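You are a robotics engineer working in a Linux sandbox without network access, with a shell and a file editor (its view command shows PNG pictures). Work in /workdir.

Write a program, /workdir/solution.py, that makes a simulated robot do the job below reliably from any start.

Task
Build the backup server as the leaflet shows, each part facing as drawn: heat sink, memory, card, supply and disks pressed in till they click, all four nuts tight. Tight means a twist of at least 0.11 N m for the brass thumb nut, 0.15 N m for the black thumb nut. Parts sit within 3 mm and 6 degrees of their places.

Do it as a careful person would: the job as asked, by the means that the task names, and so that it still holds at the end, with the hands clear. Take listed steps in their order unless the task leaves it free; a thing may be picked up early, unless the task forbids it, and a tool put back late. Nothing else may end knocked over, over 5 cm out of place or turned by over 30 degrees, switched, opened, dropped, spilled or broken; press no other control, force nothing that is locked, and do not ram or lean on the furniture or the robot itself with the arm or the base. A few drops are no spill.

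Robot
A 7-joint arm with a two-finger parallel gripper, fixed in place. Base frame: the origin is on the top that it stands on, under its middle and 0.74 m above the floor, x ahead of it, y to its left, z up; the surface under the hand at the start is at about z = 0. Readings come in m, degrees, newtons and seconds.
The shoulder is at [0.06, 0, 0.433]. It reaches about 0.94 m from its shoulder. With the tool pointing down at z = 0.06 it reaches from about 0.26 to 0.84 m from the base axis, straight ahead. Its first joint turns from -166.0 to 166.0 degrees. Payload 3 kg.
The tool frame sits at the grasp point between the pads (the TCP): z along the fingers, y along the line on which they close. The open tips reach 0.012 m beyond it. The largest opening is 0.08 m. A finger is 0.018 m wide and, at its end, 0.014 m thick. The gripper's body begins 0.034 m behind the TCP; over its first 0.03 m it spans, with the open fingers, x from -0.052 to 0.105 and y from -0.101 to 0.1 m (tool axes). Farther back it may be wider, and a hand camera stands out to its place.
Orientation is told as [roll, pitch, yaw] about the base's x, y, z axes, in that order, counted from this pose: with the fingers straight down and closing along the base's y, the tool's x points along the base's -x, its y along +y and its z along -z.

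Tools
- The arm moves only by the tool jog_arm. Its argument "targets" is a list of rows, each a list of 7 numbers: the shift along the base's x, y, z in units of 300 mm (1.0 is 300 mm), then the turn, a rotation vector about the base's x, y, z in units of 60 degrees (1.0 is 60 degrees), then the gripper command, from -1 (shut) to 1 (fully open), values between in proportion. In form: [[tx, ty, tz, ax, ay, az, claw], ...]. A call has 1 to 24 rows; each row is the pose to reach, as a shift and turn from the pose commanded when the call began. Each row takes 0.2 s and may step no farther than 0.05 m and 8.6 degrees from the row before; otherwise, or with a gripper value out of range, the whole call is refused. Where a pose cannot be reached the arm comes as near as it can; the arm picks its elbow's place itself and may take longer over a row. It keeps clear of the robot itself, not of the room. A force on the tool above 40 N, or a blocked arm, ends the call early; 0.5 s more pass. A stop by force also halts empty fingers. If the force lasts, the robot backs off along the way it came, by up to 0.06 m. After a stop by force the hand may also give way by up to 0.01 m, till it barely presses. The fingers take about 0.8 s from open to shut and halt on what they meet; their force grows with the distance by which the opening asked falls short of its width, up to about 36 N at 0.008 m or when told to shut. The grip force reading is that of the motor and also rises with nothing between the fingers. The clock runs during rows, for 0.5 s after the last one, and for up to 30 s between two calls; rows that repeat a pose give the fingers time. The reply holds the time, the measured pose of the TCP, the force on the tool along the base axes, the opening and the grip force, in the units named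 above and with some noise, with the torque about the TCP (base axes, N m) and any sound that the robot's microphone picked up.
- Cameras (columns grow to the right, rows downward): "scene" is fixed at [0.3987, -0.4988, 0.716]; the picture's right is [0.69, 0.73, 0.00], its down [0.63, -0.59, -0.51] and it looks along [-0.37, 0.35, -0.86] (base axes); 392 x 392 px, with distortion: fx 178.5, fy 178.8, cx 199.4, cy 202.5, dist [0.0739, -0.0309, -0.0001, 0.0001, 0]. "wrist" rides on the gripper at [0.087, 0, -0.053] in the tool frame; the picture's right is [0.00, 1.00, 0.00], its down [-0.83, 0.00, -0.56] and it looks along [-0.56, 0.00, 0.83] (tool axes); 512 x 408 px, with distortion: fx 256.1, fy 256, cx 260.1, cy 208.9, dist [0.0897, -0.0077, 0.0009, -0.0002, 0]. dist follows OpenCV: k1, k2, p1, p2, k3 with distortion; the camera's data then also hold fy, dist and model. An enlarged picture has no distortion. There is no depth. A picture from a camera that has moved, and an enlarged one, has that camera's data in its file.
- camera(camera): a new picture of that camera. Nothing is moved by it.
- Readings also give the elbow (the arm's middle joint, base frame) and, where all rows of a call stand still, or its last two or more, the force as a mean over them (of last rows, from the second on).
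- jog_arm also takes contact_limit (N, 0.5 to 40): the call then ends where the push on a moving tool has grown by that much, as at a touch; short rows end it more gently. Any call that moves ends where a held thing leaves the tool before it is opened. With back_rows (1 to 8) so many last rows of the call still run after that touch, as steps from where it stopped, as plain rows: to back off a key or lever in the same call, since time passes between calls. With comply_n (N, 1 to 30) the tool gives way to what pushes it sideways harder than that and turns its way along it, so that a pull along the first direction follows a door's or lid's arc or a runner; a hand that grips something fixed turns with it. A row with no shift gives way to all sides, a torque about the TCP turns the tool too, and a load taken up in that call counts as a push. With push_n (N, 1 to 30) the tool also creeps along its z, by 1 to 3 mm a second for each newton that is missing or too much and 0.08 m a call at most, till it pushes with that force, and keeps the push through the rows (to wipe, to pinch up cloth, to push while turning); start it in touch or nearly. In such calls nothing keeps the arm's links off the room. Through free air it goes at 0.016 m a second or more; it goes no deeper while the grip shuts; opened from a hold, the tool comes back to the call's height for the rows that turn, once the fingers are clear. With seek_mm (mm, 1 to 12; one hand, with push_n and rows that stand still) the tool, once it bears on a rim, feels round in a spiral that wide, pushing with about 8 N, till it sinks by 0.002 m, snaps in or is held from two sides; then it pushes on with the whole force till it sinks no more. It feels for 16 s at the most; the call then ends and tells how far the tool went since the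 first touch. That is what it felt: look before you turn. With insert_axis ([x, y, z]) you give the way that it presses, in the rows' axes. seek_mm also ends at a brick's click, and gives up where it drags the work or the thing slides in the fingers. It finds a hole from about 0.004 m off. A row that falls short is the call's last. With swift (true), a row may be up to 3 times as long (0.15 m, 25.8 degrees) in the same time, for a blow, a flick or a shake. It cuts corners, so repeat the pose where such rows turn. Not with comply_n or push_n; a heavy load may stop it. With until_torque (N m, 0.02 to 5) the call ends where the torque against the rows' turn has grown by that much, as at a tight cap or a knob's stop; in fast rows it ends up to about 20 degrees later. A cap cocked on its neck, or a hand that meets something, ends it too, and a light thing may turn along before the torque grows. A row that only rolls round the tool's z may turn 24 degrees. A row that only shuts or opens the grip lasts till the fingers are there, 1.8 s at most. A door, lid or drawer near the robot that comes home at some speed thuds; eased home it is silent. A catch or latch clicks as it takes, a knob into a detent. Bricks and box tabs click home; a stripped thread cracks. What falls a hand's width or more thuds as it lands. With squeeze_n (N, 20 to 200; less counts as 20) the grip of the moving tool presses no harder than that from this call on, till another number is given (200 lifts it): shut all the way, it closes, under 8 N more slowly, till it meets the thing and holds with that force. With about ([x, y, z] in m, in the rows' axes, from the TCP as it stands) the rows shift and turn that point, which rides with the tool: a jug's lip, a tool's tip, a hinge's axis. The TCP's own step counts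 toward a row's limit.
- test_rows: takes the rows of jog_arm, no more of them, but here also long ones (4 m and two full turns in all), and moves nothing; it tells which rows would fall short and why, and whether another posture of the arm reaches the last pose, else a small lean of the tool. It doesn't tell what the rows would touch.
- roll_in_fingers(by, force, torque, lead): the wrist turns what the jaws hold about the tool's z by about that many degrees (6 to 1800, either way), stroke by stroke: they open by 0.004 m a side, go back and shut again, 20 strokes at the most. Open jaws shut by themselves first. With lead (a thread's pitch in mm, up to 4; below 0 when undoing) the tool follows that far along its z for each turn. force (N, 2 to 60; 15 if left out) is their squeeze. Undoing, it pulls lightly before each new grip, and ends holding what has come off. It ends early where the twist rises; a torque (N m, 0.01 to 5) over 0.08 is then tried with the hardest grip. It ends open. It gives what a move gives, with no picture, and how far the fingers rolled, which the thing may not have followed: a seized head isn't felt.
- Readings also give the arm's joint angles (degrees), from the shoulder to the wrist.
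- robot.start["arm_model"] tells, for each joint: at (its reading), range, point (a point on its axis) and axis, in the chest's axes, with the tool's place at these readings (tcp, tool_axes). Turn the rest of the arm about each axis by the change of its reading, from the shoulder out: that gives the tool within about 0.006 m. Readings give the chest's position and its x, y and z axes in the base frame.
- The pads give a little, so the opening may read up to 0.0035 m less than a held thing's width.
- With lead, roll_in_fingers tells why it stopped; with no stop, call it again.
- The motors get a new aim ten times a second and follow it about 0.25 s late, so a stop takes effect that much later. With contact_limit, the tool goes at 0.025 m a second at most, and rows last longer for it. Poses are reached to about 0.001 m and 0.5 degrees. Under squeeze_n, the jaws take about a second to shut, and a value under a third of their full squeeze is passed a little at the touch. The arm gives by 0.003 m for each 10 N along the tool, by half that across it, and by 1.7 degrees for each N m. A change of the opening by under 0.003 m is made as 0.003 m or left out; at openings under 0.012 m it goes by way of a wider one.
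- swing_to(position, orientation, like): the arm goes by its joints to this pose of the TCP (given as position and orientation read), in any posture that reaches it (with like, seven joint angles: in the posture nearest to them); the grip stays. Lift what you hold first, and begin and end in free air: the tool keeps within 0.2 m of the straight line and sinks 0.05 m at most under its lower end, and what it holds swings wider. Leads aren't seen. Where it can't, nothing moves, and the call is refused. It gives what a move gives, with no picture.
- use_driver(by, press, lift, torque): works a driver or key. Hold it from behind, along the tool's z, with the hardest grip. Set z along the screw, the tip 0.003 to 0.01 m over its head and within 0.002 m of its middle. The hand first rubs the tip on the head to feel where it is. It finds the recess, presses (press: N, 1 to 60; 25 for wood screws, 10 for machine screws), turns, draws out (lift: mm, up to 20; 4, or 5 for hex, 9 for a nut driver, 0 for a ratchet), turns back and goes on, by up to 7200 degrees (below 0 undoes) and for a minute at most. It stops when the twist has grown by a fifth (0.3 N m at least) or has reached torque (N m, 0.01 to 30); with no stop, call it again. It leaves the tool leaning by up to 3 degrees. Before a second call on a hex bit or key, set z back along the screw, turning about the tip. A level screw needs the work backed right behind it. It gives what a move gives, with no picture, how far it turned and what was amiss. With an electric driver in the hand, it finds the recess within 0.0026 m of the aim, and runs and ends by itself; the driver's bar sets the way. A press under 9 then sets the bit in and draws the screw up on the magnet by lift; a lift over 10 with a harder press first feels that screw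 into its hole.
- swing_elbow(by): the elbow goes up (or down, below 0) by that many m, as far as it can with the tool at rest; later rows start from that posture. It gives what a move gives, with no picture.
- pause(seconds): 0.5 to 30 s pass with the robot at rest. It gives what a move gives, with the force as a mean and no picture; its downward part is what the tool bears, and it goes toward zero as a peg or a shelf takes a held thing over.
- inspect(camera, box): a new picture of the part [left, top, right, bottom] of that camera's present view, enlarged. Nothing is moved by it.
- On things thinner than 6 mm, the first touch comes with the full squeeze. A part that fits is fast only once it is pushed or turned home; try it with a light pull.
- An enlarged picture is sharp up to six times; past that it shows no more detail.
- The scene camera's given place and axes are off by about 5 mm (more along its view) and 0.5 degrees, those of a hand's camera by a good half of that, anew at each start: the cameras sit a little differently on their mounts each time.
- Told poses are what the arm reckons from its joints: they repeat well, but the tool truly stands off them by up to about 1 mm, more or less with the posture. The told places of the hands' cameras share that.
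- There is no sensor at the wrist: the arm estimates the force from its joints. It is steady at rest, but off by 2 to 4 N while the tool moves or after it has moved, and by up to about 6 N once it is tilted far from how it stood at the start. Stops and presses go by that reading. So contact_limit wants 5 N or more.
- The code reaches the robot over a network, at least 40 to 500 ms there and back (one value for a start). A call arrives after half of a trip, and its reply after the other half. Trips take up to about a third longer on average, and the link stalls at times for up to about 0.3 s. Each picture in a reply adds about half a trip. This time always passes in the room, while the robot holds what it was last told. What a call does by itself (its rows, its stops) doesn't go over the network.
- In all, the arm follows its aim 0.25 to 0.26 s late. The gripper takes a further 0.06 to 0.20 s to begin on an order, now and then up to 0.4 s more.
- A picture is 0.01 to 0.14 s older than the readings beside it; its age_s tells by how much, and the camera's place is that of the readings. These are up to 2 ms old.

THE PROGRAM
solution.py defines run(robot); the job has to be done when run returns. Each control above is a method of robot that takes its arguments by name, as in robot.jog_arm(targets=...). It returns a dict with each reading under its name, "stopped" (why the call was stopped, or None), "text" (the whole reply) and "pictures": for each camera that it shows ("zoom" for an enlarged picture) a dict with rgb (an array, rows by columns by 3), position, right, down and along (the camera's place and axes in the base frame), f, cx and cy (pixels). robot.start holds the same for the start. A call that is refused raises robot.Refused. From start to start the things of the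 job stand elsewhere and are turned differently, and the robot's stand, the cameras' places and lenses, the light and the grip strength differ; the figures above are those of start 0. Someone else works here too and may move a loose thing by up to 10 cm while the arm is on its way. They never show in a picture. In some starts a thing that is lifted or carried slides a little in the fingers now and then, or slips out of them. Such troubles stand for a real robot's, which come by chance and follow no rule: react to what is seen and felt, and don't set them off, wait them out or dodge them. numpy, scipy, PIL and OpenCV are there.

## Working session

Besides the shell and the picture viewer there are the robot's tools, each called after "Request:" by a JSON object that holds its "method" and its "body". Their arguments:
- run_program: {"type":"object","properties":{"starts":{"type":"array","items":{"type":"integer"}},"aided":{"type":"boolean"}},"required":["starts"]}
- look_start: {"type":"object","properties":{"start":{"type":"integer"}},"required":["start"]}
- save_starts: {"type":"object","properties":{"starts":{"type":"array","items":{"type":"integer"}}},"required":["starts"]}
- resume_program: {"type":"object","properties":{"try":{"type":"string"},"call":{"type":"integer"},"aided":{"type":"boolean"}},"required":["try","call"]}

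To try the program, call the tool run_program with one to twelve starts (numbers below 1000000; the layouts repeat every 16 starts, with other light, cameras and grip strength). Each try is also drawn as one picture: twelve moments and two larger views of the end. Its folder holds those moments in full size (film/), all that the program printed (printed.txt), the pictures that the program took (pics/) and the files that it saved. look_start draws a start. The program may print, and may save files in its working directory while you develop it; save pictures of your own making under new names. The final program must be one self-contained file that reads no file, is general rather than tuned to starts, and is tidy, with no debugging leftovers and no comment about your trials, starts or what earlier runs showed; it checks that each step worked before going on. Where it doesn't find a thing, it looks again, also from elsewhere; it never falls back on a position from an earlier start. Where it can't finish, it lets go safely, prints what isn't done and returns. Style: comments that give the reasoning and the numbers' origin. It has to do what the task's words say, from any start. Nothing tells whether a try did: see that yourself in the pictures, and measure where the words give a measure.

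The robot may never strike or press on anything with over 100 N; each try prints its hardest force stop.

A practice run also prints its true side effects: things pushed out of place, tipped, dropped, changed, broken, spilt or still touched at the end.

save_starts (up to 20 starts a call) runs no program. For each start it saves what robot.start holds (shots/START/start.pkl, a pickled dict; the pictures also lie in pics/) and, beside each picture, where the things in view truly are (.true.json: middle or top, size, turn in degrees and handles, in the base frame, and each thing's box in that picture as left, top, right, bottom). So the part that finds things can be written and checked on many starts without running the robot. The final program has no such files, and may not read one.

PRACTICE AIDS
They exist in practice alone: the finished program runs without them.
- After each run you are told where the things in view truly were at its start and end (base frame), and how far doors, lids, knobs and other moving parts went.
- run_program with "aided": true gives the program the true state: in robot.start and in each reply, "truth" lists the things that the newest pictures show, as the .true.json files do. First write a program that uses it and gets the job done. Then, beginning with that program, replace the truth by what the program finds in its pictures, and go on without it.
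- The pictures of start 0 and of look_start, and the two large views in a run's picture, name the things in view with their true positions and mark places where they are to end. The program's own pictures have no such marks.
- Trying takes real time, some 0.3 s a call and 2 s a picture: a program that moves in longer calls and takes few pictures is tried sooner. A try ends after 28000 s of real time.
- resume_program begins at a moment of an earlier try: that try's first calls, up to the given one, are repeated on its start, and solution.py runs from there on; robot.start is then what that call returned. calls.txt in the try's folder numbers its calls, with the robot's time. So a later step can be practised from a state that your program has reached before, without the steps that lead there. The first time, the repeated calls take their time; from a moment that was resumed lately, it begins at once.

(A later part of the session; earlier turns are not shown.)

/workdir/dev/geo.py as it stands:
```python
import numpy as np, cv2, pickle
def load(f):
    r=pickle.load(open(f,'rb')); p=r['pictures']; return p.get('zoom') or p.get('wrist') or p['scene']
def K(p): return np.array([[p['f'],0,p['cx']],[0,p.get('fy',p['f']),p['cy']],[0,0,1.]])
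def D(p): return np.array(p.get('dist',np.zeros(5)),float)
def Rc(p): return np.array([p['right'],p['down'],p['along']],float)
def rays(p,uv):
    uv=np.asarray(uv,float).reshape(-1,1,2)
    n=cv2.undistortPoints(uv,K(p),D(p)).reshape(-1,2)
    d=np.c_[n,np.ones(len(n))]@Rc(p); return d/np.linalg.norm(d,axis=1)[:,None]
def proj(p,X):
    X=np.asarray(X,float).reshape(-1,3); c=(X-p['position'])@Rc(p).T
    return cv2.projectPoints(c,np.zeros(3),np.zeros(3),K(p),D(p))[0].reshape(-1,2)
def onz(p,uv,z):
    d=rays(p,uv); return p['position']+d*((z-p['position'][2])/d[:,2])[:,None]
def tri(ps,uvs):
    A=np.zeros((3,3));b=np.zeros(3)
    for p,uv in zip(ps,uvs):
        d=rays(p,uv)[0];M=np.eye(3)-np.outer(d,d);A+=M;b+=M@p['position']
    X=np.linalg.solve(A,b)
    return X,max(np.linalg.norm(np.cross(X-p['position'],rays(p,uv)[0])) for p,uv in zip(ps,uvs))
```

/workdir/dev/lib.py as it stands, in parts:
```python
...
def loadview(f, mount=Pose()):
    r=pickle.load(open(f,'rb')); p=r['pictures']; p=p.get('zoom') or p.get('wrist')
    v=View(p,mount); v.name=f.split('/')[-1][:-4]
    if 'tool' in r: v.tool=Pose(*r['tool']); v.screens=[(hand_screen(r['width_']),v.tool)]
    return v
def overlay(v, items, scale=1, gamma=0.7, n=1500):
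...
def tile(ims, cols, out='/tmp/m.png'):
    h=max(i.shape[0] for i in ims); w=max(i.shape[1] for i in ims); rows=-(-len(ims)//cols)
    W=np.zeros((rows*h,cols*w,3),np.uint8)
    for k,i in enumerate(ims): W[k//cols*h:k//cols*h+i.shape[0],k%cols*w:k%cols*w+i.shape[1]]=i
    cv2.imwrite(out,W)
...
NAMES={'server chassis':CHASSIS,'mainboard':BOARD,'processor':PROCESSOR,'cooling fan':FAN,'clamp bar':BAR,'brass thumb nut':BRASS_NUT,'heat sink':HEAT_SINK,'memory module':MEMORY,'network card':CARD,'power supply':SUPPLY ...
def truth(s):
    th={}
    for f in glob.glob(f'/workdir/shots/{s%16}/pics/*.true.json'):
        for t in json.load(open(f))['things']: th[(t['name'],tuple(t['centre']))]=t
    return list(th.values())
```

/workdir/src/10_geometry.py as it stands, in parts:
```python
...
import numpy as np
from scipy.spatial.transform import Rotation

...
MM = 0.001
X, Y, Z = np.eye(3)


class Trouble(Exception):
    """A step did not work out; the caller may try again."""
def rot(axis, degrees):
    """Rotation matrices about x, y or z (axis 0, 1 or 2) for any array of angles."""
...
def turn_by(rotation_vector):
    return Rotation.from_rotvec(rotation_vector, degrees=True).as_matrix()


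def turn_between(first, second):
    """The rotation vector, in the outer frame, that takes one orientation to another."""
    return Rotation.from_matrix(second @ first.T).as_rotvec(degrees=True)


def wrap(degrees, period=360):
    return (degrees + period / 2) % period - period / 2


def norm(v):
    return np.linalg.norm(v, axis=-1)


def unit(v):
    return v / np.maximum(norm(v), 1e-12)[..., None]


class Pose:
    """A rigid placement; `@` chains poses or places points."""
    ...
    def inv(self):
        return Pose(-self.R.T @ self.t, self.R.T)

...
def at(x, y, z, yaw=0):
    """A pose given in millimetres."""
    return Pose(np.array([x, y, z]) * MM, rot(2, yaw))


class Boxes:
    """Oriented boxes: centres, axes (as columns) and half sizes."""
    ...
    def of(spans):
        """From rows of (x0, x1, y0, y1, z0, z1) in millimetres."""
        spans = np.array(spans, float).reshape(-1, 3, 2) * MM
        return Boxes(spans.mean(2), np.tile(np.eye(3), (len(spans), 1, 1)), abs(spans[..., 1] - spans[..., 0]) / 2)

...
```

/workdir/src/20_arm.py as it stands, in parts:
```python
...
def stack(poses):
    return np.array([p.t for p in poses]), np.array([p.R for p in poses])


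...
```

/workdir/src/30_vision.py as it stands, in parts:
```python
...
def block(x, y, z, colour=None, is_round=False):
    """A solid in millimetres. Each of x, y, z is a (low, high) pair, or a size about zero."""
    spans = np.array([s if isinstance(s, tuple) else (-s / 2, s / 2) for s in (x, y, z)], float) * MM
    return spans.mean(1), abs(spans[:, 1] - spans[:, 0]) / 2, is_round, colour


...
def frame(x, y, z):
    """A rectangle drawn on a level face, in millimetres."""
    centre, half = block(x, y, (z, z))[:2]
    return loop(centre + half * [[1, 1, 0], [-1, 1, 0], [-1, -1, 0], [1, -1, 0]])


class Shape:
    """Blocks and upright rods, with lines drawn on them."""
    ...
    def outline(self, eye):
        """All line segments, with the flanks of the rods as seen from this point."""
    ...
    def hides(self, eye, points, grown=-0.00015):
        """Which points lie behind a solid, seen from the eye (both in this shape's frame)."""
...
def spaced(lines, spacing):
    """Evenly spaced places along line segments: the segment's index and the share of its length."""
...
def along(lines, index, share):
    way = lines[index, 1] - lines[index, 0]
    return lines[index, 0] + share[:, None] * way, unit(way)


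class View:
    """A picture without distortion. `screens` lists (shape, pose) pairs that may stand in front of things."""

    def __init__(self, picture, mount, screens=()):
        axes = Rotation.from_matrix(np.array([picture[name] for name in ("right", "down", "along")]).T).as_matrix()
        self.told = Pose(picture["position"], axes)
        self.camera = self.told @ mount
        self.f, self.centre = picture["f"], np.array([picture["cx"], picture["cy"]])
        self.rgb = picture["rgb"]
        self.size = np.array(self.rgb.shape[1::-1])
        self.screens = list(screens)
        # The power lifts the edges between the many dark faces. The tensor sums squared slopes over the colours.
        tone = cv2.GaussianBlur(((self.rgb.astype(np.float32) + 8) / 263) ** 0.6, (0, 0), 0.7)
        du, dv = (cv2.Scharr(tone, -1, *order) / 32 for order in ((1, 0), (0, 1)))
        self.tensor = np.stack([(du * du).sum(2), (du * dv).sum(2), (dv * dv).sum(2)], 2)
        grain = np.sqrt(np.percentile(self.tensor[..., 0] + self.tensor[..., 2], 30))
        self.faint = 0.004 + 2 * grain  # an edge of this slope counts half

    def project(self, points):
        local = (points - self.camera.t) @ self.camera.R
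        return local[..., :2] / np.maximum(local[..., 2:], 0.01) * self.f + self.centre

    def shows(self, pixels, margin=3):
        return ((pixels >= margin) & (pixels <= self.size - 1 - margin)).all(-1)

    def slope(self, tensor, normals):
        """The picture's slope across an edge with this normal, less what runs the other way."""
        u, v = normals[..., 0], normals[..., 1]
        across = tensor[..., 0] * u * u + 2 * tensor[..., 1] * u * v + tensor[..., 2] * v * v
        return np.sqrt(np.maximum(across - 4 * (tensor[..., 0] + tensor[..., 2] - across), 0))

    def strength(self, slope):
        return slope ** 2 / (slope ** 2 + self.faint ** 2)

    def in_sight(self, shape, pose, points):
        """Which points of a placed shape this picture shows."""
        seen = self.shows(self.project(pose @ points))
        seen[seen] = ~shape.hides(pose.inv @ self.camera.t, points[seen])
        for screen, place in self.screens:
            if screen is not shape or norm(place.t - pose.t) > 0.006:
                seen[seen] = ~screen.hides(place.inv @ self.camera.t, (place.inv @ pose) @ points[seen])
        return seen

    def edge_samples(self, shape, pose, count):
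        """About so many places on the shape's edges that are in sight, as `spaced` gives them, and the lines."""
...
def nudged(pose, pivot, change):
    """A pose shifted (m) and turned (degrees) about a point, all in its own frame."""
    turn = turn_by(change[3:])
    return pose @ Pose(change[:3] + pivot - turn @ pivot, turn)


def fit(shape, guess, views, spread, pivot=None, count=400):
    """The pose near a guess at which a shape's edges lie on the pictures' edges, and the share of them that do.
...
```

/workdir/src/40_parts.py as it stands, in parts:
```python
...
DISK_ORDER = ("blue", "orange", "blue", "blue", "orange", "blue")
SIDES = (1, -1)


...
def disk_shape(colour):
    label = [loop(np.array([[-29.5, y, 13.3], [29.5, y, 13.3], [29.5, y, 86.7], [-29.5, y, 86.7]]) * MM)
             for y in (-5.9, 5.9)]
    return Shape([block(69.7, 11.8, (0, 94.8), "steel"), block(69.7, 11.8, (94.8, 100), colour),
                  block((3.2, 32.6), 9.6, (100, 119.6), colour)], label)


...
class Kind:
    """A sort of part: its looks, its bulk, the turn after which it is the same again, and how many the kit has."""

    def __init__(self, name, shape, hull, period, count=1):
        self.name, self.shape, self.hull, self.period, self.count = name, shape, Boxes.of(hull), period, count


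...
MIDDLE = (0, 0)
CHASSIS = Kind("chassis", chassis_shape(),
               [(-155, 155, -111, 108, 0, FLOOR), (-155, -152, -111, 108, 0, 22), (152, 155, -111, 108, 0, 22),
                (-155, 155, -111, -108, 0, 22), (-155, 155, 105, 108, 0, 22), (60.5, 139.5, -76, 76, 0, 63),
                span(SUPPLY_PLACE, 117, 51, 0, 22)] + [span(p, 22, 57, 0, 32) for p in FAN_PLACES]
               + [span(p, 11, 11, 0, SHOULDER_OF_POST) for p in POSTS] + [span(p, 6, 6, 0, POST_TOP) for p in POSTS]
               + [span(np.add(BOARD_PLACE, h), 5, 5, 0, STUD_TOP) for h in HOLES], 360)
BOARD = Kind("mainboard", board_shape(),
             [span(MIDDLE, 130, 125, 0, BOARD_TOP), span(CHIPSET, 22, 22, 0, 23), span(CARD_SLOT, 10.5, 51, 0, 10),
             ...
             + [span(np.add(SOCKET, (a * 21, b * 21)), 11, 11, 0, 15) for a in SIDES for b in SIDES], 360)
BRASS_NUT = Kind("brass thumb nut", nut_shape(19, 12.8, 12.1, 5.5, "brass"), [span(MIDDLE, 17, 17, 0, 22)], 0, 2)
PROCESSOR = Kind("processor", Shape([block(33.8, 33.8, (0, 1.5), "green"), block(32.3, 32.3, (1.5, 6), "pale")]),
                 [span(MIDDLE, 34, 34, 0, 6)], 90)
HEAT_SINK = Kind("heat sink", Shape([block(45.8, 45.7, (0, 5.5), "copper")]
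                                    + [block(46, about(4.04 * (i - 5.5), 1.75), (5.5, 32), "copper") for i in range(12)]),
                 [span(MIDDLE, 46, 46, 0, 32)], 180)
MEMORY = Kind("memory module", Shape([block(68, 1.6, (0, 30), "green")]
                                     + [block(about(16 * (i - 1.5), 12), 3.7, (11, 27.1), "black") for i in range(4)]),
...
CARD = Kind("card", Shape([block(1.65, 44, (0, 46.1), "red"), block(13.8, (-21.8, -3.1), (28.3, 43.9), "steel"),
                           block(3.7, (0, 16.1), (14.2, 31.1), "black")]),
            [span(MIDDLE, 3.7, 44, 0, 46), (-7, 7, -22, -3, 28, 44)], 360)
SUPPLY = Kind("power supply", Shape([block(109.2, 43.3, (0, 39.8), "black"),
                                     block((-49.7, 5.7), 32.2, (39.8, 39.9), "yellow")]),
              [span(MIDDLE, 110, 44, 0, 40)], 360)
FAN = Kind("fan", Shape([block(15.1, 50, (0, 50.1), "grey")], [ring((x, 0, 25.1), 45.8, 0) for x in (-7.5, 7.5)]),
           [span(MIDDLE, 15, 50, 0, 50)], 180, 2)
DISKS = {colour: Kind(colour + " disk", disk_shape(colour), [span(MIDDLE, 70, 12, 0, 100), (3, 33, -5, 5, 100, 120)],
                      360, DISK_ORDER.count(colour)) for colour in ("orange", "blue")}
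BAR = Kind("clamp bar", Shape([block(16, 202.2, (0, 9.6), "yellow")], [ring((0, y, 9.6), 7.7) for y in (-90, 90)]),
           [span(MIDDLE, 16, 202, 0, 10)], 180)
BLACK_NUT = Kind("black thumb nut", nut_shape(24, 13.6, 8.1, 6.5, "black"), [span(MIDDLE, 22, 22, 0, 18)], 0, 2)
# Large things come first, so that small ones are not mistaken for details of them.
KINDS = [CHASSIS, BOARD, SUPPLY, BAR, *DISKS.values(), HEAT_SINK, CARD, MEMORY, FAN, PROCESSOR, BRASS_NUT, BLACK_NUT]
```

```bash
cd /workdir; python3 - <<'E'
s=open('src/30_vision.py').read()
s=s.replace('''    def __init__(self, picture, mount, screens=()):''','''    def __init__(self, picture, mount, screens=(), white=None):''')
s=s.replace('''        self.screens = list(screens)
''','''        self.screens, self.white, self.maps = list(screens), white, {}
''')
s=s.replace('''    def in_sight(self, shape''','''    def clues(self, cell):
        """Maps of how much each edge direction and each plain colour shows within about a cell (pixels) of a place."""
        if not self.maps:
            angles = np.arange(DIRECTIONS) * np.pi / DIRECTIONS
            edges = [self.strength(self.slope(self.tensor, np.array([-np.sin(a), np.cos(a)], np.float32)) / 2)
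                     for a in angles]
            plain = 1 - 0.5 * self.strength(np.sqrt(self.tensor[..., 0] + self.tensor[..., 2]) / 3)
            balanced = cv2.GaussianBlur(((self.rgb + 4.0) / (self.white + 4)).astype(np.float32), (0, 0), 0.7)
            hue, saturation, brightness = cv2.split(cv2.cvtColor(balanced, cv2.COLOR_RGB2HSV))
            colours = [plain * within(wrap(hue - sum(h) / 2) + sum(h) / 2, h, 6) * within(saturation, s, 0.12)
                       * within(brightness, b, 0.15) for h, s, b in COLOURS.values()]
            self.maps[1] = (np.stack(edges + colours, 2) * 255).astype(np.uint8)
        if cell not in self.maps:
            pooled = cv2.dilate(self.maps[1], np.ones((cell // 2 * 2 + 1,) * 2, np.uint8))
            self.maps[cell] = np.ascontiguousarray(pooled[::cell // 3 + 1, ::cell // 3 + 1])
        return self.maps[cell], cell // 3 + 1

    def in_sight(self, shape''')
s=s.replace('''class View:''','''# Hue (degrees), saturation and brightness of each material, as seen against the table's own grey in varied light.
ANY_HUE, DIRECTIONS = (-180, 180), 8
COLOURS = {"brass": ((34, 50), (0.4, 1), (0.3, 9)), "yellow": ((44, 54), (0.4, 1), (0.5, 9)),
           "orange": ((14, 27), (0.55, 1), (0.4, 9)), "copper": ((12, 30), (0.5, 1), (0.15, 9)),
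           "red": ((-14, 5), (0.35, 1), (0.2, 9)), "green": ((130, 180), (0.25, 1), (0.1, 1)),
           "blue": ((219, 232), (0.5, 1), (0.35, 9)), "black": (ANY_HUE, (0, 0.3), (0, 0.5)),
           "dark": (ANY_HUE, (0, 0.2), (0, 0.45)), "grey": (ANY_HUE, (0, 0.17), (0.15, 1.2)),
           "steel": (ANY_HUE, (0, 0.2), (0.2, 9)), "pale": (ANY_HUE, (0, 0.18), (0.65, 9))}


def within(values, limits, softness):
    return np.clip(1 + np.minimum(values - limits[0], limits[1] - values) / softness, 0, 1)


def table_grey(pictures):
    """The table fills most of the brighter, colourless part of the pictures."""
    pixels = np.concatenate([p["rgb"][::6, ::6].reshape(-1, 3) for p in pictures]).astype(float)
    light = pixels.mean(1)
    tint = pixels.std(1) / (light + 5)
    bright = light >= np.median(light)
    return np.median(pixels[bright & (tint <= np.percentile(tint[bright], 70))], 0)


class View:''')
s=s.rstrip()+'''


class Sketch:
    """A shape in one way of resting, boiled down to sample points on its edges and faces for a quick wide search."""

    SECTORS, SLANTS = 12, np.array([0, 20, 38, 55])  # the directions for which it is known what is in sight

    def __init__(self, shape, turn):
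        self.shape = shape
        middle = turn @ shape.middle
        self.rest = Pose([-middle[0], -middle[1], -(shape.corners @ turn.T)[:, 2].min()], turn)
        self.radius = norm((self.rest @ shape.corners)[:, :2]).max()
        self.middle = self.rest @ shape.middle
        random = np.random.default_rng(0)
        eyes = [self.rest.inv @ (self.middle + rot(2, 360 * i / self.SECTORS) @ rot(1, slant) @ Z * 0.4)
                for slant in self.SLANTS for i in range(self.SECTORS)]

        def often_seen(points, count):
            sight = np.array([~shape.hides(eye, points) for eye in eyes])
            often = sight.mean(0)
            chosen = np.argsort(-random.random(len(points)) ** (1 / (often ** 2 + 1e-9)))[:count]
            chosen = chosen[often[chosen] > 0.05]
            return chosen, sight[:, chosen]

        lines = shape.outline(eyes[0])
        points, tangents = along(lines, *spaced(lines, norm(lines[:, 1] - lines[:, 0]).sum() / 500))
        chosen, self.edge_sight = often_seen(points, 120)
        self.edge_points, self.tangents = self.rest @ points[chosen], tangents[chosen] @ turn.T
        # Every colour gets the same say, however small its faces.
        faces = []
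        for colour in sorted(set(filter(None, shape.colours))):
            solids = random.choice([i for i, c in enumerate(shape.colours) if c == colour], 200)
            halves = shape.halves[solids]
            areas = np.cumsum(halves.prod(1)[:, None] / halves, 1)
            axis = (random.random((200, 1)) * areas[:, 2:] > areas).sum(1)
            spot = random.uniform(-0.65, 0.65, (200, 3))
            spot[np.arange(200), axis] = random.choice(SIDES, 200)
            flank = shape.is_round[solids] & (axis < 2)
            spot[flank, :2] = unit(spot[flank, :2])
            points = shape.centres[solids] + spot * halves
            chosen, sight = often_seen(points, 40)
            layer = DIRECTIONS + list(COLOURS).index(colour)
            faces += [(rank, point, layer, seen) for rank, (point, seen) in enumerate(zip(points[chosen], sight.T))]
        _, points, layers, sight = map(np.array, zip(*sorted(faces, key=lambda face: face[0])[:80]))
        self.face_points, self.layers, self.face_sight = self.rest @ points, layers, sight.T

    def pose(self, place):
        return Pose(place[:3], rot(2, place[3])) @ self.rest

    def rate(self, places, views, tolerance, count):
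        """How well edges and colours agree with the pictures at each place (rows of x, y, z, yaw), from 0 to 1."""
        sums = np.zeros((4, len(places)))
        cos, sin = np.cos(np.radians(places[:, 3])), np.sin(np.radians(places[:, 3]))
        terms = np.c_[places[:, :3], cos, sin, np.ones(len(places))].astype(np.float32)
        for view in views:
            middles = places[:, :3] + self.middle
            towards = view.camera.t - middles
            margin = -0.6 * self.shape.radius * view.f / norm(towards)[:, None]
            inside = np.flatnonzero(view.shows(view.project(middles), margin))
            if not len(inside):
                continue
            maps, stride = view.clues(int(np.clip(tolerance * view.f / np.median(norm(towards[inside])), 1, 30)))
            sector = np.rint((np.degrees(np.arctan2(towards[:, 1], towards[:, 0])) - places[:, 3]) / 360 * self.SECTORS)
            slant = np.degrees(np.arccos(unit(towards)[:, 2]))
            direction = (np.searchsorted((self.SLANTS[1:] + self.SLANTS[:-1]) / 2, slant) * self.SECTORS
                         + sector.astype(int) % self.SECTORS)

            def in_camera(vectors, are_points, rows):
                """A turn about z and a shift are linear in `terms`, so one product places all samples."""
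                basis = [np.tile(axis * are_points, (len(vectors), 1)) for axis in (X, Y, Z)]
                basis += [vectors * [1, 1, 0], np.cross(Z, vectors), vectors * Z - are_points * view.camera.t]
                return terms[rows] @ (np.array(basis) @ view.camera.R).transpose(2, 0, 1).astype(np.float32)

            for rows in np.array_split(inside, len(inside) * count // 200000 + 1):
                for i, points, sight in ((0, self.edge_points, self.edge_sight), (2, self.face_points, self.face_sight)):
                    x, y, z = in_camera(points[:count], 1, rows)
                    x, y = x / np.maximum(z, 0.01), y / np.maximum(z, 0.01)
                    if points is self.edge_points:
                        dx, dy, dz = in_camera(self.tangents[:count], 0, rows)
                        layer = (np.arctan2(dy - y * dz, dx - x * dz) * (DIRECTIONS / np.pi) + DIRECTIONS + 0.5)
                        layer = layer.astype(np.int32) % DIRECTIONS
                    else:
                        layer = self.layers[:count]
                    u, v = ((w * (view.f / stride) + float(c / stride + 1.5)).astype(np.int32) - 1
                            for w, c in zip((x, y), view.centre))
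                    seen = (sight[direction[rows], :count] & (u >= 0) & (u < maps.shape[1])
                            & (v >= 0) & (v < maps.shape[0]))
                    values = maps.take((v * maps.shape[1] + u) * maps.shape[2] + layer, mode="clip")
                    sums[i:i + 2, rows] += (values * seen).sum(1) / 255, seen.sum(1)
        # What is hardly in any picture must not score by luck.
        return np.sqrt(sums[0] / (sums[1] + 0.1 * count) * sums[2] / (sums[3] + 0.1 * count))

    def search(self, views, spots, heights, period, most):
        """The best distinct places. `spots` gives the (x, y) to try for a grid step; the grid is refined by halves."""
        step = np.clip(self.radius / 8, 0.005, 0.012)
        yaws = np.linspace(0, period, max(round(np.radians(period) * self.radius / step), 1), endpoint=False)
        steps = np.array([step, step, 0, period / len(yaws)])
        ground = spots(step)
        levels = np.unique(np.round(np.array(heights) / 0.02) * 0.02 + 0.004)
        places = np.concatenate([np.c_[ground, np.tile([z, yaw], (len(ground), 1))] for z in levels for yaw in yaws])
        for count, keep in ((10, len(places) // 8 + 3000), (40, 3000)):
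            places = places[np.argsort(-self.rate(places, views, 1.6 * step, count))[:keep]]
        places = np.concatenate([places[abs(places[:, 2] - z) < 0.0125] * [1, 1, 0, 1] + [0, 0, z, 0] for z in heights])
        while True:
            steps = steps / 2
            children = np.unique(np.array(list(itertools.product((-0.5, 0.5), repeat=4))) * steps, axis=0)
            places = (places[:, None] + children).reshape(-1, 4)
            last = steps[0] < 0.0016
            places = places[np.argsort(-self.rate(places, views, 1.5 * steps[0], 120 if last else 50))]
            # Only a few of each neighbourhood go on, so that one good find does not crowd out the others.
            cells = np.floor(places / [0.012, 0.012, 1, 30]).astype(int) @ [1, 1000, 0, 1000000]
            order = np.argsort(cells, kind="stable")
            rank = np.arange(len(order)) - np.searchsorted(cells[order], cells[order])
            places = places[np.sort(order[rank < 8])[:1000]]
            if last:
                break
        best = []
        while len(places) and len(best) < most:
            best.append(places[0])
            turned = abs(wrap(places[:, 3] - places[0, 3], period or 1)) > 25
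            places = places[(norm(places[:, :2] - places[0, :2]) > max(0.006, self.radius / 5)) | turned]
        return best


'''
open('src/30_vision.py','w').write(s)
p=open('src/40_parts.py').read().replace('SIDES = (1, -1)\n','');open('src/40_parts.py','w').write(p)
g=open('src/10_geometry.py').read().replace('X, Y, Z = np.eye(3)\n','X, Y, Z = np.eye(3)\nSIDES = (1, -1)\n');open('src/10_geometry.py','w').write(g)
E
cat > dev/t_search.py <<'E'
from lib import *
s=int(sys.argv[1]); mode=sys.argv[2]
fs=sorted(glob.glob(f'../runs/014_start{s}/s*_{"w" if mode=="w" else "[0-3]"}.pkl'))
V=[loadview(f) for f in fs]; white=table_grey([{'rgb':v.rgb} for v in V])
for v in V: v.white=white
def spots(step):
    g=np.stack(np.meshgrid(np.arange(-.15,.72,step),np.arange(-.7,.7,step)),-1).reshape(-1,2); r=norm(g)
    return g[(r>.16)&(r<.72)&(abs(np.arctan2(g[:,1],g[:,0]))<1.85)]
T=truth(s)
for k in KINDS:
  for turn in [np.eye(3)]+([rot(1,90)] if k is BRASS_NUT else []):
    t=time.time(); sk=Sketch(k.shape,turn); t1=time.time()
    best=sk.search(V,spots,[0,.008]+[.016]*(k is PROCESSOR),k.period if turn[2,2]>.5 else 360,k.count+2); t2=time.time()
    sc=sk.rate(np.array(best),V,0.002,120); out=[]
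    for b,c in zip(best,sc):
        p=sk.pose(b); vs=[v for v in V if v.shows(v.project(p@k.shape.middle),-20)]
        p,sh=fit(k.shape,p,vs,(2,2,3,1,1,3)) if vs else (p,0)
        m=p@k.shape.middle; d=[norm(m[:2]-x['centre'][:2]) for x in T if NAMES[x['name']].name[-4:]==k.name[-4:]]
        out.append('%s(%3.0f,%4.0f,%4.0f %.2f/%.2f)'%('*' if d and min(d)<.005 else ' ',*(m[:2]/MM),wrap(b[3]),c,sh))
    print('%-10s %.1f %.1f'%(k.name[:10],t1-t,t2-t1),*out)
E
cd dev; time python3 t_search.py 7 q
```

```text
chassis    0.2 4.4 *(275,  11, -91 0.72/0.53)  (360,   4, -95 0.47/0.22)  (226,  12, -91 0.44/0.30)
mainboard  0.2 1.9 *(316, 383, -90 0.67/0.57)  (253, 382,   6 0.40/0.28)  (334, 380,-101 0.39/0.25)
power supp 0.0 3.8 *( 58,-345, -14 0.57/0.69)  (-44,-640,  90 0.45/0.41)  (239,-633,  91 0.47/0.27)
clamp bar  0.0 1.1 *(275,-420,  90 0.74/0.61)  (253,-420,  91 0.65/0.50)  (294,-419,  90 0.64/0.49)
orange dis 0.0 7.4  (341,-331, -91 0.70/0.69) *(295,-225, -89 0.69/0.62) *(294,-225,  91 0.67/0.57)  (295,-230,  91 0.64/0.52)
blue disk  0.0 7.3  (388,-332, -89 0.75/0.77) *(388,-226, -89 0.75/0.66)  (295,-331, -89 0.74/0.69) *(342,-225, -91 0.71/0.55)  (296,-331,  91 0.71/0.65) *(388,-226,  93 0.68/0.62)
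heat sink  0.1 3.3 *(162, 346,  96 0.61/0.74) *(155, 344, 100 0.53/0.50)  (166, 348,  82 0.47/0.42)
card       0.0 4.9 *(244, 244, -92 0.67/0.53)  (376,  86, 178 0.66/0.47)  (375,  81, 178 0.66/0.48)
memory mod 0.0 3.7  ( -5,-634,  89 0.64/0.40)  (254, -30,  87 0.63/0.31)  (376,  79,  87 0.63/0.51)  ( -6,-639,  89 0.62/0.40)
fan        0.0 2.8  (344, -90,   1 0.73/0.43)  (342, -83,   1 0.71/0.43) *(262,-351,  13 0.71/0.72)  (339, -98,  -1 0.70/0.47)
processor  0.0 2.6 *(164, 417,  -1 0.73/0.58)  (645, 127,  -4 0.63/0.41)  (650, 124,  -4 0.63/0.44)
brass thum 0.0 0.3  ( 83, 406,   0 0.54/0.37)  (178,-420,   0 0.52/0.32)  (350,-418,   0 0.50/0.28)  (179,-419,   0 0.49/0.32)
brass thum 0.0 2.8  ( 37,-621, 178 0.61/0.40)  ( 20, 627,-178 0.61/0.40)  ( 36,-627, 178 0.61/0.41)  ( 35,-622,  -2 0.60/0.35)
black thum 0.0 0.4  (215,-356,   0 0.70/0.60)  (149,-358,   0 0.68/0.56)  (456,  23,   0 0.63/0.38)  (448,  33,   0 0.62/0.35)
real	0m49.633s
user	1m33.229s
sys	0m1.757s
```

```bash
cd /workdir; python3 - <<'E'
s=open('src/30_vision.py').read()
i=s.index('class Sketch:')
s=s[:i]+'''class Sketch:
    """A shape in one way of resting, boiled down to sample points for a quick search over a wide area.

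    There are three groups of samples: edges, faces in the shape's most telling colour, and its other faces together
    with the bare ground around it.
    """

    SECTORS, SLANTS = 12, np.array([0, 20, 38, 55])  # the directions for which it is known what is in sight

    def __init__(self, shape, key_colour, turn):
        self.shape, self.key_layer = shape, LAYERS[key_colour]
        middle = turn @ shape.middle
        self.rest = Pose([-middle[0], -middle[1], -(shape.corners @ turn.T)[:, 2].min()], turn)
        self.middle, half = self.rest @ shape.middle, abs(self.rest @ shape.corners).max(0)
        self.radius = norm(half[:2])
        random = np.random.default_rng(0)
        eyes = [self.rest.inv @ (self.middle + rot(2, 360 * i / self.SECTORS) @ rot(1, slant) @ Z * 0.4)
                for slant in self.SLANTS for i in range(self.SECTORS)]

        def group(points, extras, weights=1):
            """The points most often in sight, in random order, with their tangents or layers and their sight table."""
            sight = np.array([~shape.hides(eye, points) for eye in eyes])
            often = sight.mean(0)
            chosen = np.argsort(-np.log(random.random(len(points))) / (weights * often ** 2 + 1e-9))[:120]
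            chosen = chosen[often[chosen] > 0.05]
            return self.rest @ points[chosen], extras[chosen], sight[:, chosen]

        def on_faces(colour):
            solids = random.choice([i for i, c in enumerate(shape.colours) if c == colour], 250)
            halves = shape.halves[solids]
            areas = np.cumsum(halves.prod(1)[:, None] / halves * (1 + 8 * abs(turn[2])), 1)  # tops are lit best
            axis = (random.random((250, 1)) * areas[:, 2:] > areas).sum(1)
            spot = random.uniform(-0.65, 0.65, (250, 3))
            spot[np.arange(250), axis] = random.choice(SIDES, 250)
            flank = shape.is_round[solids] & (axis < 2)
            spot[flank, :2] = unit(spot[flank, :2])
            return shape.centres[solids] + spot * halves

        lines = shape.outline(eyes[0])
        points, tangents = along(lines, *spaced(lines, norm(lines[:, 1] - lines[:, 0]).sum() / 500))
        others = sorted(set(shape.colours) - {None, key_colour})
        border = frame(2 * half[0] / MM + 16, 2 * half[1] / MM + 16, 0)
        ground = self.rest.inv @ along(border, random.integers(0, 4, 250), random.random(250))[0]
        layers = np.repeat([LAYERS[colour] for colour in others + ["ground"]], 250)
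        self.groups = [group(points, tangents @ turn.T), group(on_faces(key_colour), np.full(250, self.key_layer)),
                       group(np.concatenate([on_faces(colour) for colour in others] + [ground]), layers)]

    def pose(self, place):
        return Pose(place[:3], rot(2, place[3])) @ self.rest

    def promising(self, spots, views):
        """The spots on the table near which some picture shows both an edge and the key colour."""
        wanted = np.zeros(len(spots), bool)
        for view in views:
            middles = np.c_[spots, np.full(len(spots), self.middle[2] * 1.5)]
            pixels = view.project(middles)
            inside = np.flatnonzero(view.shows(pixels, 0))
            maps, stride = view.clues(2 * self.radius * view.f / view.camera.t[2])
            near = maps[tuple((pixels[inside, ::-1] // stride).astype(int).T)]
            wanted[inside] |= (near[:, self.key_layer] > 110) & (near[:, :DIRECTIONS].max(1) > 128)
        return spots[wanted]

    def rate(self, places, views, tolerance, count):
        """How well the pictures agree at each place (rows of x, y, z, yaw), from 0 to 1."""
        totals, counts = np.zeros((2, 3, len(places)))
        cos, sin = np.cos(np.radians(places[:, 3])), np.sin(np.radians(places[:, 3]))
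        terms = np.c_[places[:, :3], cos, sin, np.ones(len(places))].astype(np.float32)
        middles = places[:, :3] + self.middle
        for view in views:
            margin = -0.6 * self.shape.radius * view.f / norm(view.camera.t - middles)[:, None]
            inside = np.flatnonzero(view.shows(view.project(middles), margin))
            if not len(inside):
                continue
            maps, stride = view.clues(tolerance * view.f / np.median(norm(view.camera.t - middles[inside])))

            def in_camera(vectors, are_points, rows):
                """A turn about z and a shift are linear in `terms`, so one product places all samples."""
                basis = [np.tile(axis * are_points, (len(vectors), 1)) for axis in (X, Y, Z)]
                basis += [vectors * [1, 1, 0], np.cross(Z, vectors), vectors * Z - are_points * view.camera.t]
                return terms[rows] @ (np.array(basis) @ view.camera.R).transpose(2, 0, 1).astype(np.float32)

            for rows in np.array_split(inside, len(inside) * count // 40000 + 1):
                towards = unit(view.camera.t - middles[rows])
                bearing = np.degrees(np.arctan2(towards[:, 1], towards[:, 0])) - places[rows, 3]
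                slant = np.searchsorted((self.SLANTS[1:] + self.SLANTS[:-1]) / 2, np.degrees(np.arccos(towards[:, 2])))
                direction = slant * self.SECTORS + np.rint(bearing / 360 * self.SECTORS).astype(int) % self.SECTORS
                for i, (points, extras, sight) in enumerate(self.groups):
                    used = slice(count if i == 0 else count // 2)
                    x, y, z = in_camera(points[used], 1, rows)
                    x, y, layer = x / np.maximum(z, 0.01), y / np.maximum(z, 0.01), extras[used]
                    if i == 0:
                        dx, dy, dz = in_camera(extras[used], 0, rows)
                        angle = np.arctan2(dy - y * dz, dx - x * dz)
                        layer = (angle * (DIRECTIONS / np.pi) + (DIRECTIONS + 0.5)).astype(np.int32) % DIRECTIONS
                    u, v = ((w * (view.f / stride) + float(c / stride + 1.5)).astype(np.int32) - 1
                            for w, c in zip((x, y), view.centre))
                    seen = (sight[direction, used] & (u >= 0) & (u < maps.shape[1]) & (v >= 0) & (v < maps.shape[0]))
                    values = maps.take((v * maps.shape[1] + u) * maps.shape[2] + layer, mode="clip")
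                    totals[i, rows] += (values * seen).sum(1) / 255
                    counts[i, rows] += seen.sum(1)
        # What is hardly in any picture must not score by luck.
        return np.cbrt((totals / (counts + 0.05 * count)).prod(0))

    def search(self, views, spots, heights, period, most):
        """The best distinct places. `spots` gives the (x, y) to try for a grid step; the grid is refined by halves."""
        step = np.clip(self.radius / 8, 0.005, 0.012)
        yaws = np.linspace(0, period, max(round(np.radians(period) * self.radius / step), 1), endpoint=False)
        steps = np.array([step, step, 0, period / len(yaws)])
        ground = self.promising(spots(step), views)
        if not len(ground):
            return []
        levels = np.unique(np.round(np.array(heights) / 0.02) * 0.02 + 0.004)
        places = np.concatenate([np.c_[ground, np.tile([z, yaw], (len(ground), 1))] for z in levels for yaw in yaws])
        for count, keep in ((12, len(places) // 8 + 3000), (40, 1500)):
            places = places[np.argsort(-self.rate(places, views, 1.6 * step, count))[:keep]]
        places = np.concatenate([places[abs(places[:, 2] - z) < 0.0125] * [1, 1, 0, 1] + [0, 0, z, 0] for z in heights])
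        while steps[0] > 0.0016:
            steps = steps / 2
            children = np.unique(np.array(list(itertools.product((-0.5, 0.5), repeat=4))) * steps, axis=0)
            places = (places[:, None] + children).reshape(-1, 4)
            places = places[np.argsort(-self.rate(places, views, 1.5 * steps[0], 50 if steps[0] > 0.0016 else 120))]
            # Only a few of each neighbourhood go on, so that one good find does not crowd out the others.
            cells = np.floor(places / [0.012, 0.012, 1, 30]).astype(int) @ [1, 1000, 0, 1000000]
            order = np.argsort(cells, kind="stable")
            rank = np.arange(len(order)) - np.searchsorted(cells[order], cells[order])
            places = places[np.sort(order[rank < 8])[:500]]
        best = []
        while len(places) and len(best) < most:
            best.append(places[0])
            turned = abs(wrap(places[:, 3] - places[0, 3], period or 1)) > 25
            places = places[(norm(places[:, :2] - places[0, :2]) > max(0.006, self.radius / 3)) | turned]
        return best


'''
s=s.replace('''           "steel": (ANY_HUE, (0, 0.2), (0.2, 9)), "pale": (ANY_HUE, (0, 0.18), (0.65, 9))}
''','''           "steel": (ANY_HUE, (0, 0.2), (0.2, 9)), "pale": (ANY_HUE, (0, 0.18), (0.65, 9)),
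           "mat": ((203, 219), (0.25, 0.65), (0.3, 1.3)), "ground": (ANY_HUE, (0, 0.15), (0.5, 9))}
LAYERS = {colour: DIRECTIONS + i for i, colour in enumerate(COLOURS)}
''')
s=s.replace('''            self.maps[1] = (np.stack(edges + colours, 2) * 255).astype(np.uint8)
''','''            colours[-1] = np.maximum(*colours[-2:])  # a mat is ground too
            self.maps[1] = (np.stack(edges + colours, 2) * 255).astype(np.uint8)
        cell = int(round(1.4 ** round(math.log(max(cell, 1), 1.4))))  # few sizes, so that the maps can be kept
''')
open('src/30_vision.py','w').write(s)

p=open('src/40_parts.py').read()
p=p.replace('''    def __init__(self, name, shape, hull, period, count=1):
        self.name, self.shape, self.hull, self.period, self.count = name, shape, Boxes.of(hull), period, count
''','''    def __init__(self, name, colour, shape, hull, period, count=1):
        self.name, self.colour, self.shape, self.hull = name, colour, shape, Boxes.of(hull)
        self.period, self.count = period, count
''')
for a,b in (('"chassis"','dark'),('"mainboard"','green'),('"brass thumb nut"','brass'),('"processor"','pale'),('"heat sink"','copper'),('"memory module"','green'),('"card"','red'),('"power supply"','yellow'),('"fan"','grey'),('"clamp bar"','yellow'),('"black thumb nut"','black')):
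    p=p.replace('Kind(%s, '%a,'Kind(%s, "%s", '%(a,b))
p=p.replace('Kind(colour + " disk", ','Kind(colour + " disk", colour, ')
p=p.replace('''(100, 119.6), colour)], label)''','''(100, 119.6), colour), block(71, 13, (0, 20))], label)''')
p=p.replace('''Shape([block(68, 1.6, (0, 30), "green")]''','''Shape([block(68, 1.6, (0, 30), "green"), block(69, 4, (0, 7))]''')
p=p.replace('''(14.2, 31.1), "black")])''','''(14.2, 31.1), "black"), block(4, 45, (0, 7))])''')
p=p.replace('''Shape([block(15.1, 50, (0, 50.1), "grey")], ''','''Shape([block(15.1, 50, (0, 50.1), "grey"), block(16, 51, (0, 9))], ''')
open('src/40_parts.py','w').write(p)
E
cd dev; sed -i 's/Sketch(k.shape,turn)/Sketch(k.shape,k.colour,turn)/' t_search.py; export OPENBLAS_NUM_THREADS=1; time python3 t_search.py 7 q > /tmp/a & python3 t_search.py 7 w > /tmp/b; wait; cat /tmp/a /tmp/b
```

```text
chassis    0.3 4.8 *(275,  11, -91 0.82/0.53)  (358, -70,-177 0.61/0.21)  (363,   6, -94 0.56/0.26)
mainboard  0.3 1.0 *(316, 386, -89 0.73/0.60)  (330, 385, 165 0.45/0.21)  (300, 398, -63 0.44/0.17)
power supp 0.0 1.6 *( 58,-345, -13 0.58/0.71)  ( 77,-349,  -9 0.53/0.45)  (302, 346,  -2 0.44/0.35)
clamp bar  0.0 1.3 *(275,-420,  90 0.83/0.61)  (241,-420,  90 0.70/0.46)  (314,-419,  90 0.67/0.44)
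orange dis 0.0 1.1  (340,-331, -91 0.87/0.71)  (295,-230, -89 0.81/0.61)  (340,-336,  97 0.79/0.46) *(295,-230,  91 0.77/0.55)
blue disk  0.0 0.8  (294,-331, -89 0.86/0.76)  (387,-332, -89 0.85/0.78) *(388,-226, -89 0.84/0.68)  (296,-331,  91 0.83/0.71) *(342,-225, -91 0.81/0.59) *(343,-224,  87 0.78/0.52)
heat sink  0.1 0.7 *(162, 346,  82 0.77/0.79)  (158, 336, 111 0.64/0.31)  (146, 346, 107 0.62/0.38)
card       0.0 0.5 *(243, 245, -88 0.72/0.54)  (250, 244, -88 0.64/0.52) *(249, 245,  92 0.58/0.36)
memory mod 0.1 0.7 *(360, 247,  91 0.67/0.53) *(313, 246,  93 0.67/0.63)  (282, 323,  -1 0.64/0.30)  (251, 346,  91 0.63/0.35)
fan        0.0 1.6 *(262,-351,  12 0.87/0.75)  (631,-137,  99 0.83/0.54)  (626,-138,  99 0.81/0.46)  (389,-210,   9 0.77/0.48)
processor  0.0 1.6 *(161, 416,   1 0.88/0.57)  (650, 124,  80 0.76/0.41)  (640, 129,  80 0.76/0.39)
brass thum 0.0 0.2 *(157, 230,   0 0.69/0.45) *( 86, 406,   0 0.67/0.30)  (180,-420,   0 0.64/0.38)  (241, 615,   0 0.62/0.20)
brass thum 0.0 0.4  ( 91, 403,-142 0.70/0.40)  (242, 626, -12 0.69/0.50) *( 88, 408,   8 0.69/0.33) *( 88, 408,-148 0.69/0.37)
black thum 0.0 0.2  (214,-356,   0 0.85/0.58)  (149,-358,   0 0.82/0.56)  (212,-360,   0 0.72/0.46)  (513,  50,   0 0.70/0.33)
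chassis    0.2 1.7 *(275,  11, -91 0.69/0.57)  (357, -71,-176 0.52/0.23)  (377,  10, -89 0.50/0.29)
mainboard  0.3 0.4 *(317, 385, -90 0.61/0.55)  (297, 372, 105 0.36/0.26)  (326, 385, 165 0.35/0.25)
power supp 0.0 0.7 *( 57,-345, -14 0.62/0.76)  ( 14,-335, 173 0.48/0.55)  ( 72,-358, -23 0.42/0.30)
clamp bar  0.0 0.5 *(274,-418,  90 0.74/0.73)  (239,-418,  90 0.65/0.58)  (312,-418,  90 0.58/0.56)
orange dis 0.0 0.5  (342,-334, -89 0.83/0.57) *(295,-230, -89 0.71/0.63) *(295,-230,  91 0.68/0.59)  (336,-335,  97 0.73/0.41)
blue disk  0.0 0.4  (296,-330, -89 0.72/0.78) *(388,-227, -89 0.67/0.63) *(342,-228, -89 0.67/0.61)  (296,-330,  91 0.66/0.73)  (387,-333, -89 0.65/0.76) *(342,-229,  89 0.61/0.52)
heat sink  0.1 0.3 *(161, 347,  82 0.62/0.50)  (159, 335, 107 0.50/0.32)  (144, 346,  91 0.50/0.46)
card       0.0 0.3 *(244, 244, -88 0.54/0.55)  (250, 244, -88 0.50/0.53)  (250, 245,  88 0.46/0.34)
memory mod 0.1 0.4 *(363, 246,  91 0.56/0.61) *(312, 246,  89 0.52/0.57)  (256, 351,  91 0.52/0.37)  (363, 230,  91 0.51/0.56)
fan        0.0 1.1 *(262,-351,   9 0.78/0.73)  (623,-140, 102 0.69/0.62)  (637,-138, 102 0.69/0.62) *(225,-208,  91 0.68/0.58)
processor  0.0 0.9 *(162, 416,  -1 0.81/0.71)  (-129, 609,  41 0.71/0.00)  (-122, 597,  35 0.68/0.00)
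brass thum 0.0 0.1 *(157, 229,   0 0.57/0.56)  (179,-419,   0 0.54/0.44) *( 85, 406,   0 0.53/0.42)  (241, 634,   0 0.52/0.00)
brass thum 0.0 0.2  (237, 626,   8 0.61/0.00)  (238, 618,   8 0.60/0.00)  (232, 628,-172 0.59/0.55)  (236, 641,-172 0.59/0.00)
black thum 0.0 0.1  (213,-356,   0 0.73/0.66)  (148,-357,   0 0.71/0.68)  (145,-362,   0 0.60/0.52)  (212,-361,   0 0.59/0.53)
real	0m19.984s
user	0m19.476s
sys	0m0.364s
```

```bash
cd /workdir; python3 - <<'E'
s=open('src/30_vision.py').read()
s=s.replace('''class Sketch:''','''def calibrate(shape, guess, views):
    """How the camera truly sits on its mount, and the pose of a shape that stands flat, from views with many yaws."""
    sightings = []
    for view in views:
        own, share = fit(shape, guess, [view], (4, 4, 3, 0.4, 0.4, 0.7), count=600)
        points, tangents = along(*view.edge_samples(shape, own, 150))
        if share > 0.4 and len(points) > 100:
            sightings.append((view, points, view.project(own @ points), view.normals(own @ points, tangents @ own.R.T)))
    if len(sightings) < 3:
        raise Trouble("saw the chassis too seldom to set up the camera")
    # The mount is off by some 3 mm and 0.3 degrees; the shape's height and slant are those of the table.
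    spread = np.array([3 * MM] * 3 + [0.4] * 3 + [10 * MM, 10 * MM, 0.3 * MM, 0.03, 0.03, 3])

    def unpack(x):
        x = x * spread
        return Pose(x[:3], turn_by(x[3:6])), nudged(Pose(guess.t * [1, 1, 0], rot(2, guess.yaw)), 0 * Z, x[6:])

    def misses(x):
        mount, pose = unpack(x)
        result = [x]
        for view, points, pixels, normals in sightings:
            view.camera = view.told @ mount
            result.append(((view.project(pose @ points) - pixels) * normals).sum(1))
        return np.concatenate(result)

    return unpack(least_squares(misses, np.zeros(12), loss="soft_l1").x)


class Sketch:''')
s=s.replace('''np.array([picture["cx"], picture["cy"]])''','''np.array([picture["cx"], picture["cy"]]) - 0.2''')
open('src/30_vision.py','w').write(s)
g=open('src/10_geometry.py').read().replace('from scipy.spatial','from scipy.optimize import least_squares\nfrom scipy.spatial');open('src/10_geometry.py','w').write(g)
E
cat > dev/t_cal.py <<'E'
from lib import *
from geo import tri
def calib(s,run='014'):
    V=[loadview(f) for f in sorted(glob.glob(f'../runs/{run}_start{s}/*_w.pkl'))]
    t=[x for x in truth(s) if x['name']=='server chassis'][0]; g=Pose([*t['centre'][:2],0],rot(2,t['yaw']))@at(2,-2,0,.7)
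    return V,calibrate(CHASSIS.shape,g,V),g
if __name__=='__main__':
  ims=[]
  for s in (7,8,9,13):
    t0=time.time(); V,(m,p),g=calib(s)
    print(s,'mount',m.t/MM,turn_between(np.eye(3),m.R),'chassis',p.t/MM,'%.2f'%p.yaw,'%.1fs'%(time.time()-t0))
    for v in V:
        v.camera=v.told@m; q,sh=fit(CHASSIS.shape,p,[v],(2,2,2,.2,.2,.3)); d=p.inv@q; print('   ',v.name,d.t/MM,'%.2f'%sh)
    v=[v for v in V if v.name=='c45_w'][0]; ims.append(overlay(v,[(CHASSIS.shape,p)]))
    v=[v for v in V if v.name=='c-70_w'][0]; ims.append(overlay(v,[(CHASSIS.shape,p)]))
  tile(ims[:6],3)
E
cd dev; export OPENBLAS_NUM_THREADS=1; python3 t_cal.py
```

```text
7 mount [-0.482 -1.363  3.289] [-0.122  0.358  0.166] chassis [277.033  12.992   1.531] -90.89 0.9s
    c-70_w [-0.11   0.056  0.121] 0.65
    c160_w [-0.215  0.137  0.428] 0.62
    c45_w [-0.014 -0.118 -0.227] 0.68
    s-40_w [0.057 0.001 0.115] 0.67
    s-80_w [ 0.199 -0.018  0.448] 0.66
    s0_w [ 0.172 -0.178  0.256] 0.63
    s40_w [0.235 0.051 0.718] 0.66
    s80_w [-0.386 -0.238  0.397] 0.53
8 mount [ 5.19  -0.558 -0.309] [ 0.138 -0.042 -0.089] chassis [ 349.785 -107.175   -0.254] -134.79 0.9s
    c-70_w [ 0.357 -0.201  0.08 ] 0.67
    c160_w [ 0.11  -0.116 -0.249] 0.68
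    c45_w [0.099 0.391 0.077] 0.71
    s-40_w [-0.534  0.193 -0.573] 0.67
    s-80_w [-0.364 -0.194 -0.763] 0.65
    s0_w [-0.886 -0.363 -0.334] 0.68
    s40_w [ 0.466  0.319 -0.534] 0.64
    s80_w [-0.018  1.39   0.759] 0.83
9 mount [-4.203  0.786 -3.106] [-0.413 -0.16   0.241] chassis [265.996 -53.719   2.311] -88.67 0.8s
    c-70_w [ 0.011 -0.099 -0.567] 0.62
    c160_w [ 0.093 -0.068 -0.133] 0.62
    c45_w [ 0.008  0.214 -0.645] 0.57
    s-40_w [-0.07   0.161  0.037] 0.56
    s-80_w [ 0.477 -0.404  0.721] 0.60
    s0_w [ 0.02  -0.021 -0.141] 0.60
    s40_w [-0.416 -0.124  0.486] 0.64
    s80_w [-0.153  0.126  0.398] 0.48
13 mount [-0.621  2.875  4.63 ] [-0.035 -0.095 -0.032] chassis [272.641  -1.007   0.386] -87.29 0.8s
    c-70_w [-0.074  0.166  0.308] 0.60
    c160_w [-0.156  0.297  0.567] 0.60
    c45_w [-0.061 -0.035 -0.132] 0.66
    s-40_w [ 0.009 -0.158  0.114] 0.64
    s-80_w [0.011 0.005 0.214] 0.59
    s0_w [ 0.102 -0.049  0.288] 0.60
    s40_w [-0.229  0.196  1.108] 0.61
    s80_w [-0.104 -0.676 -0.201] 0.47
```

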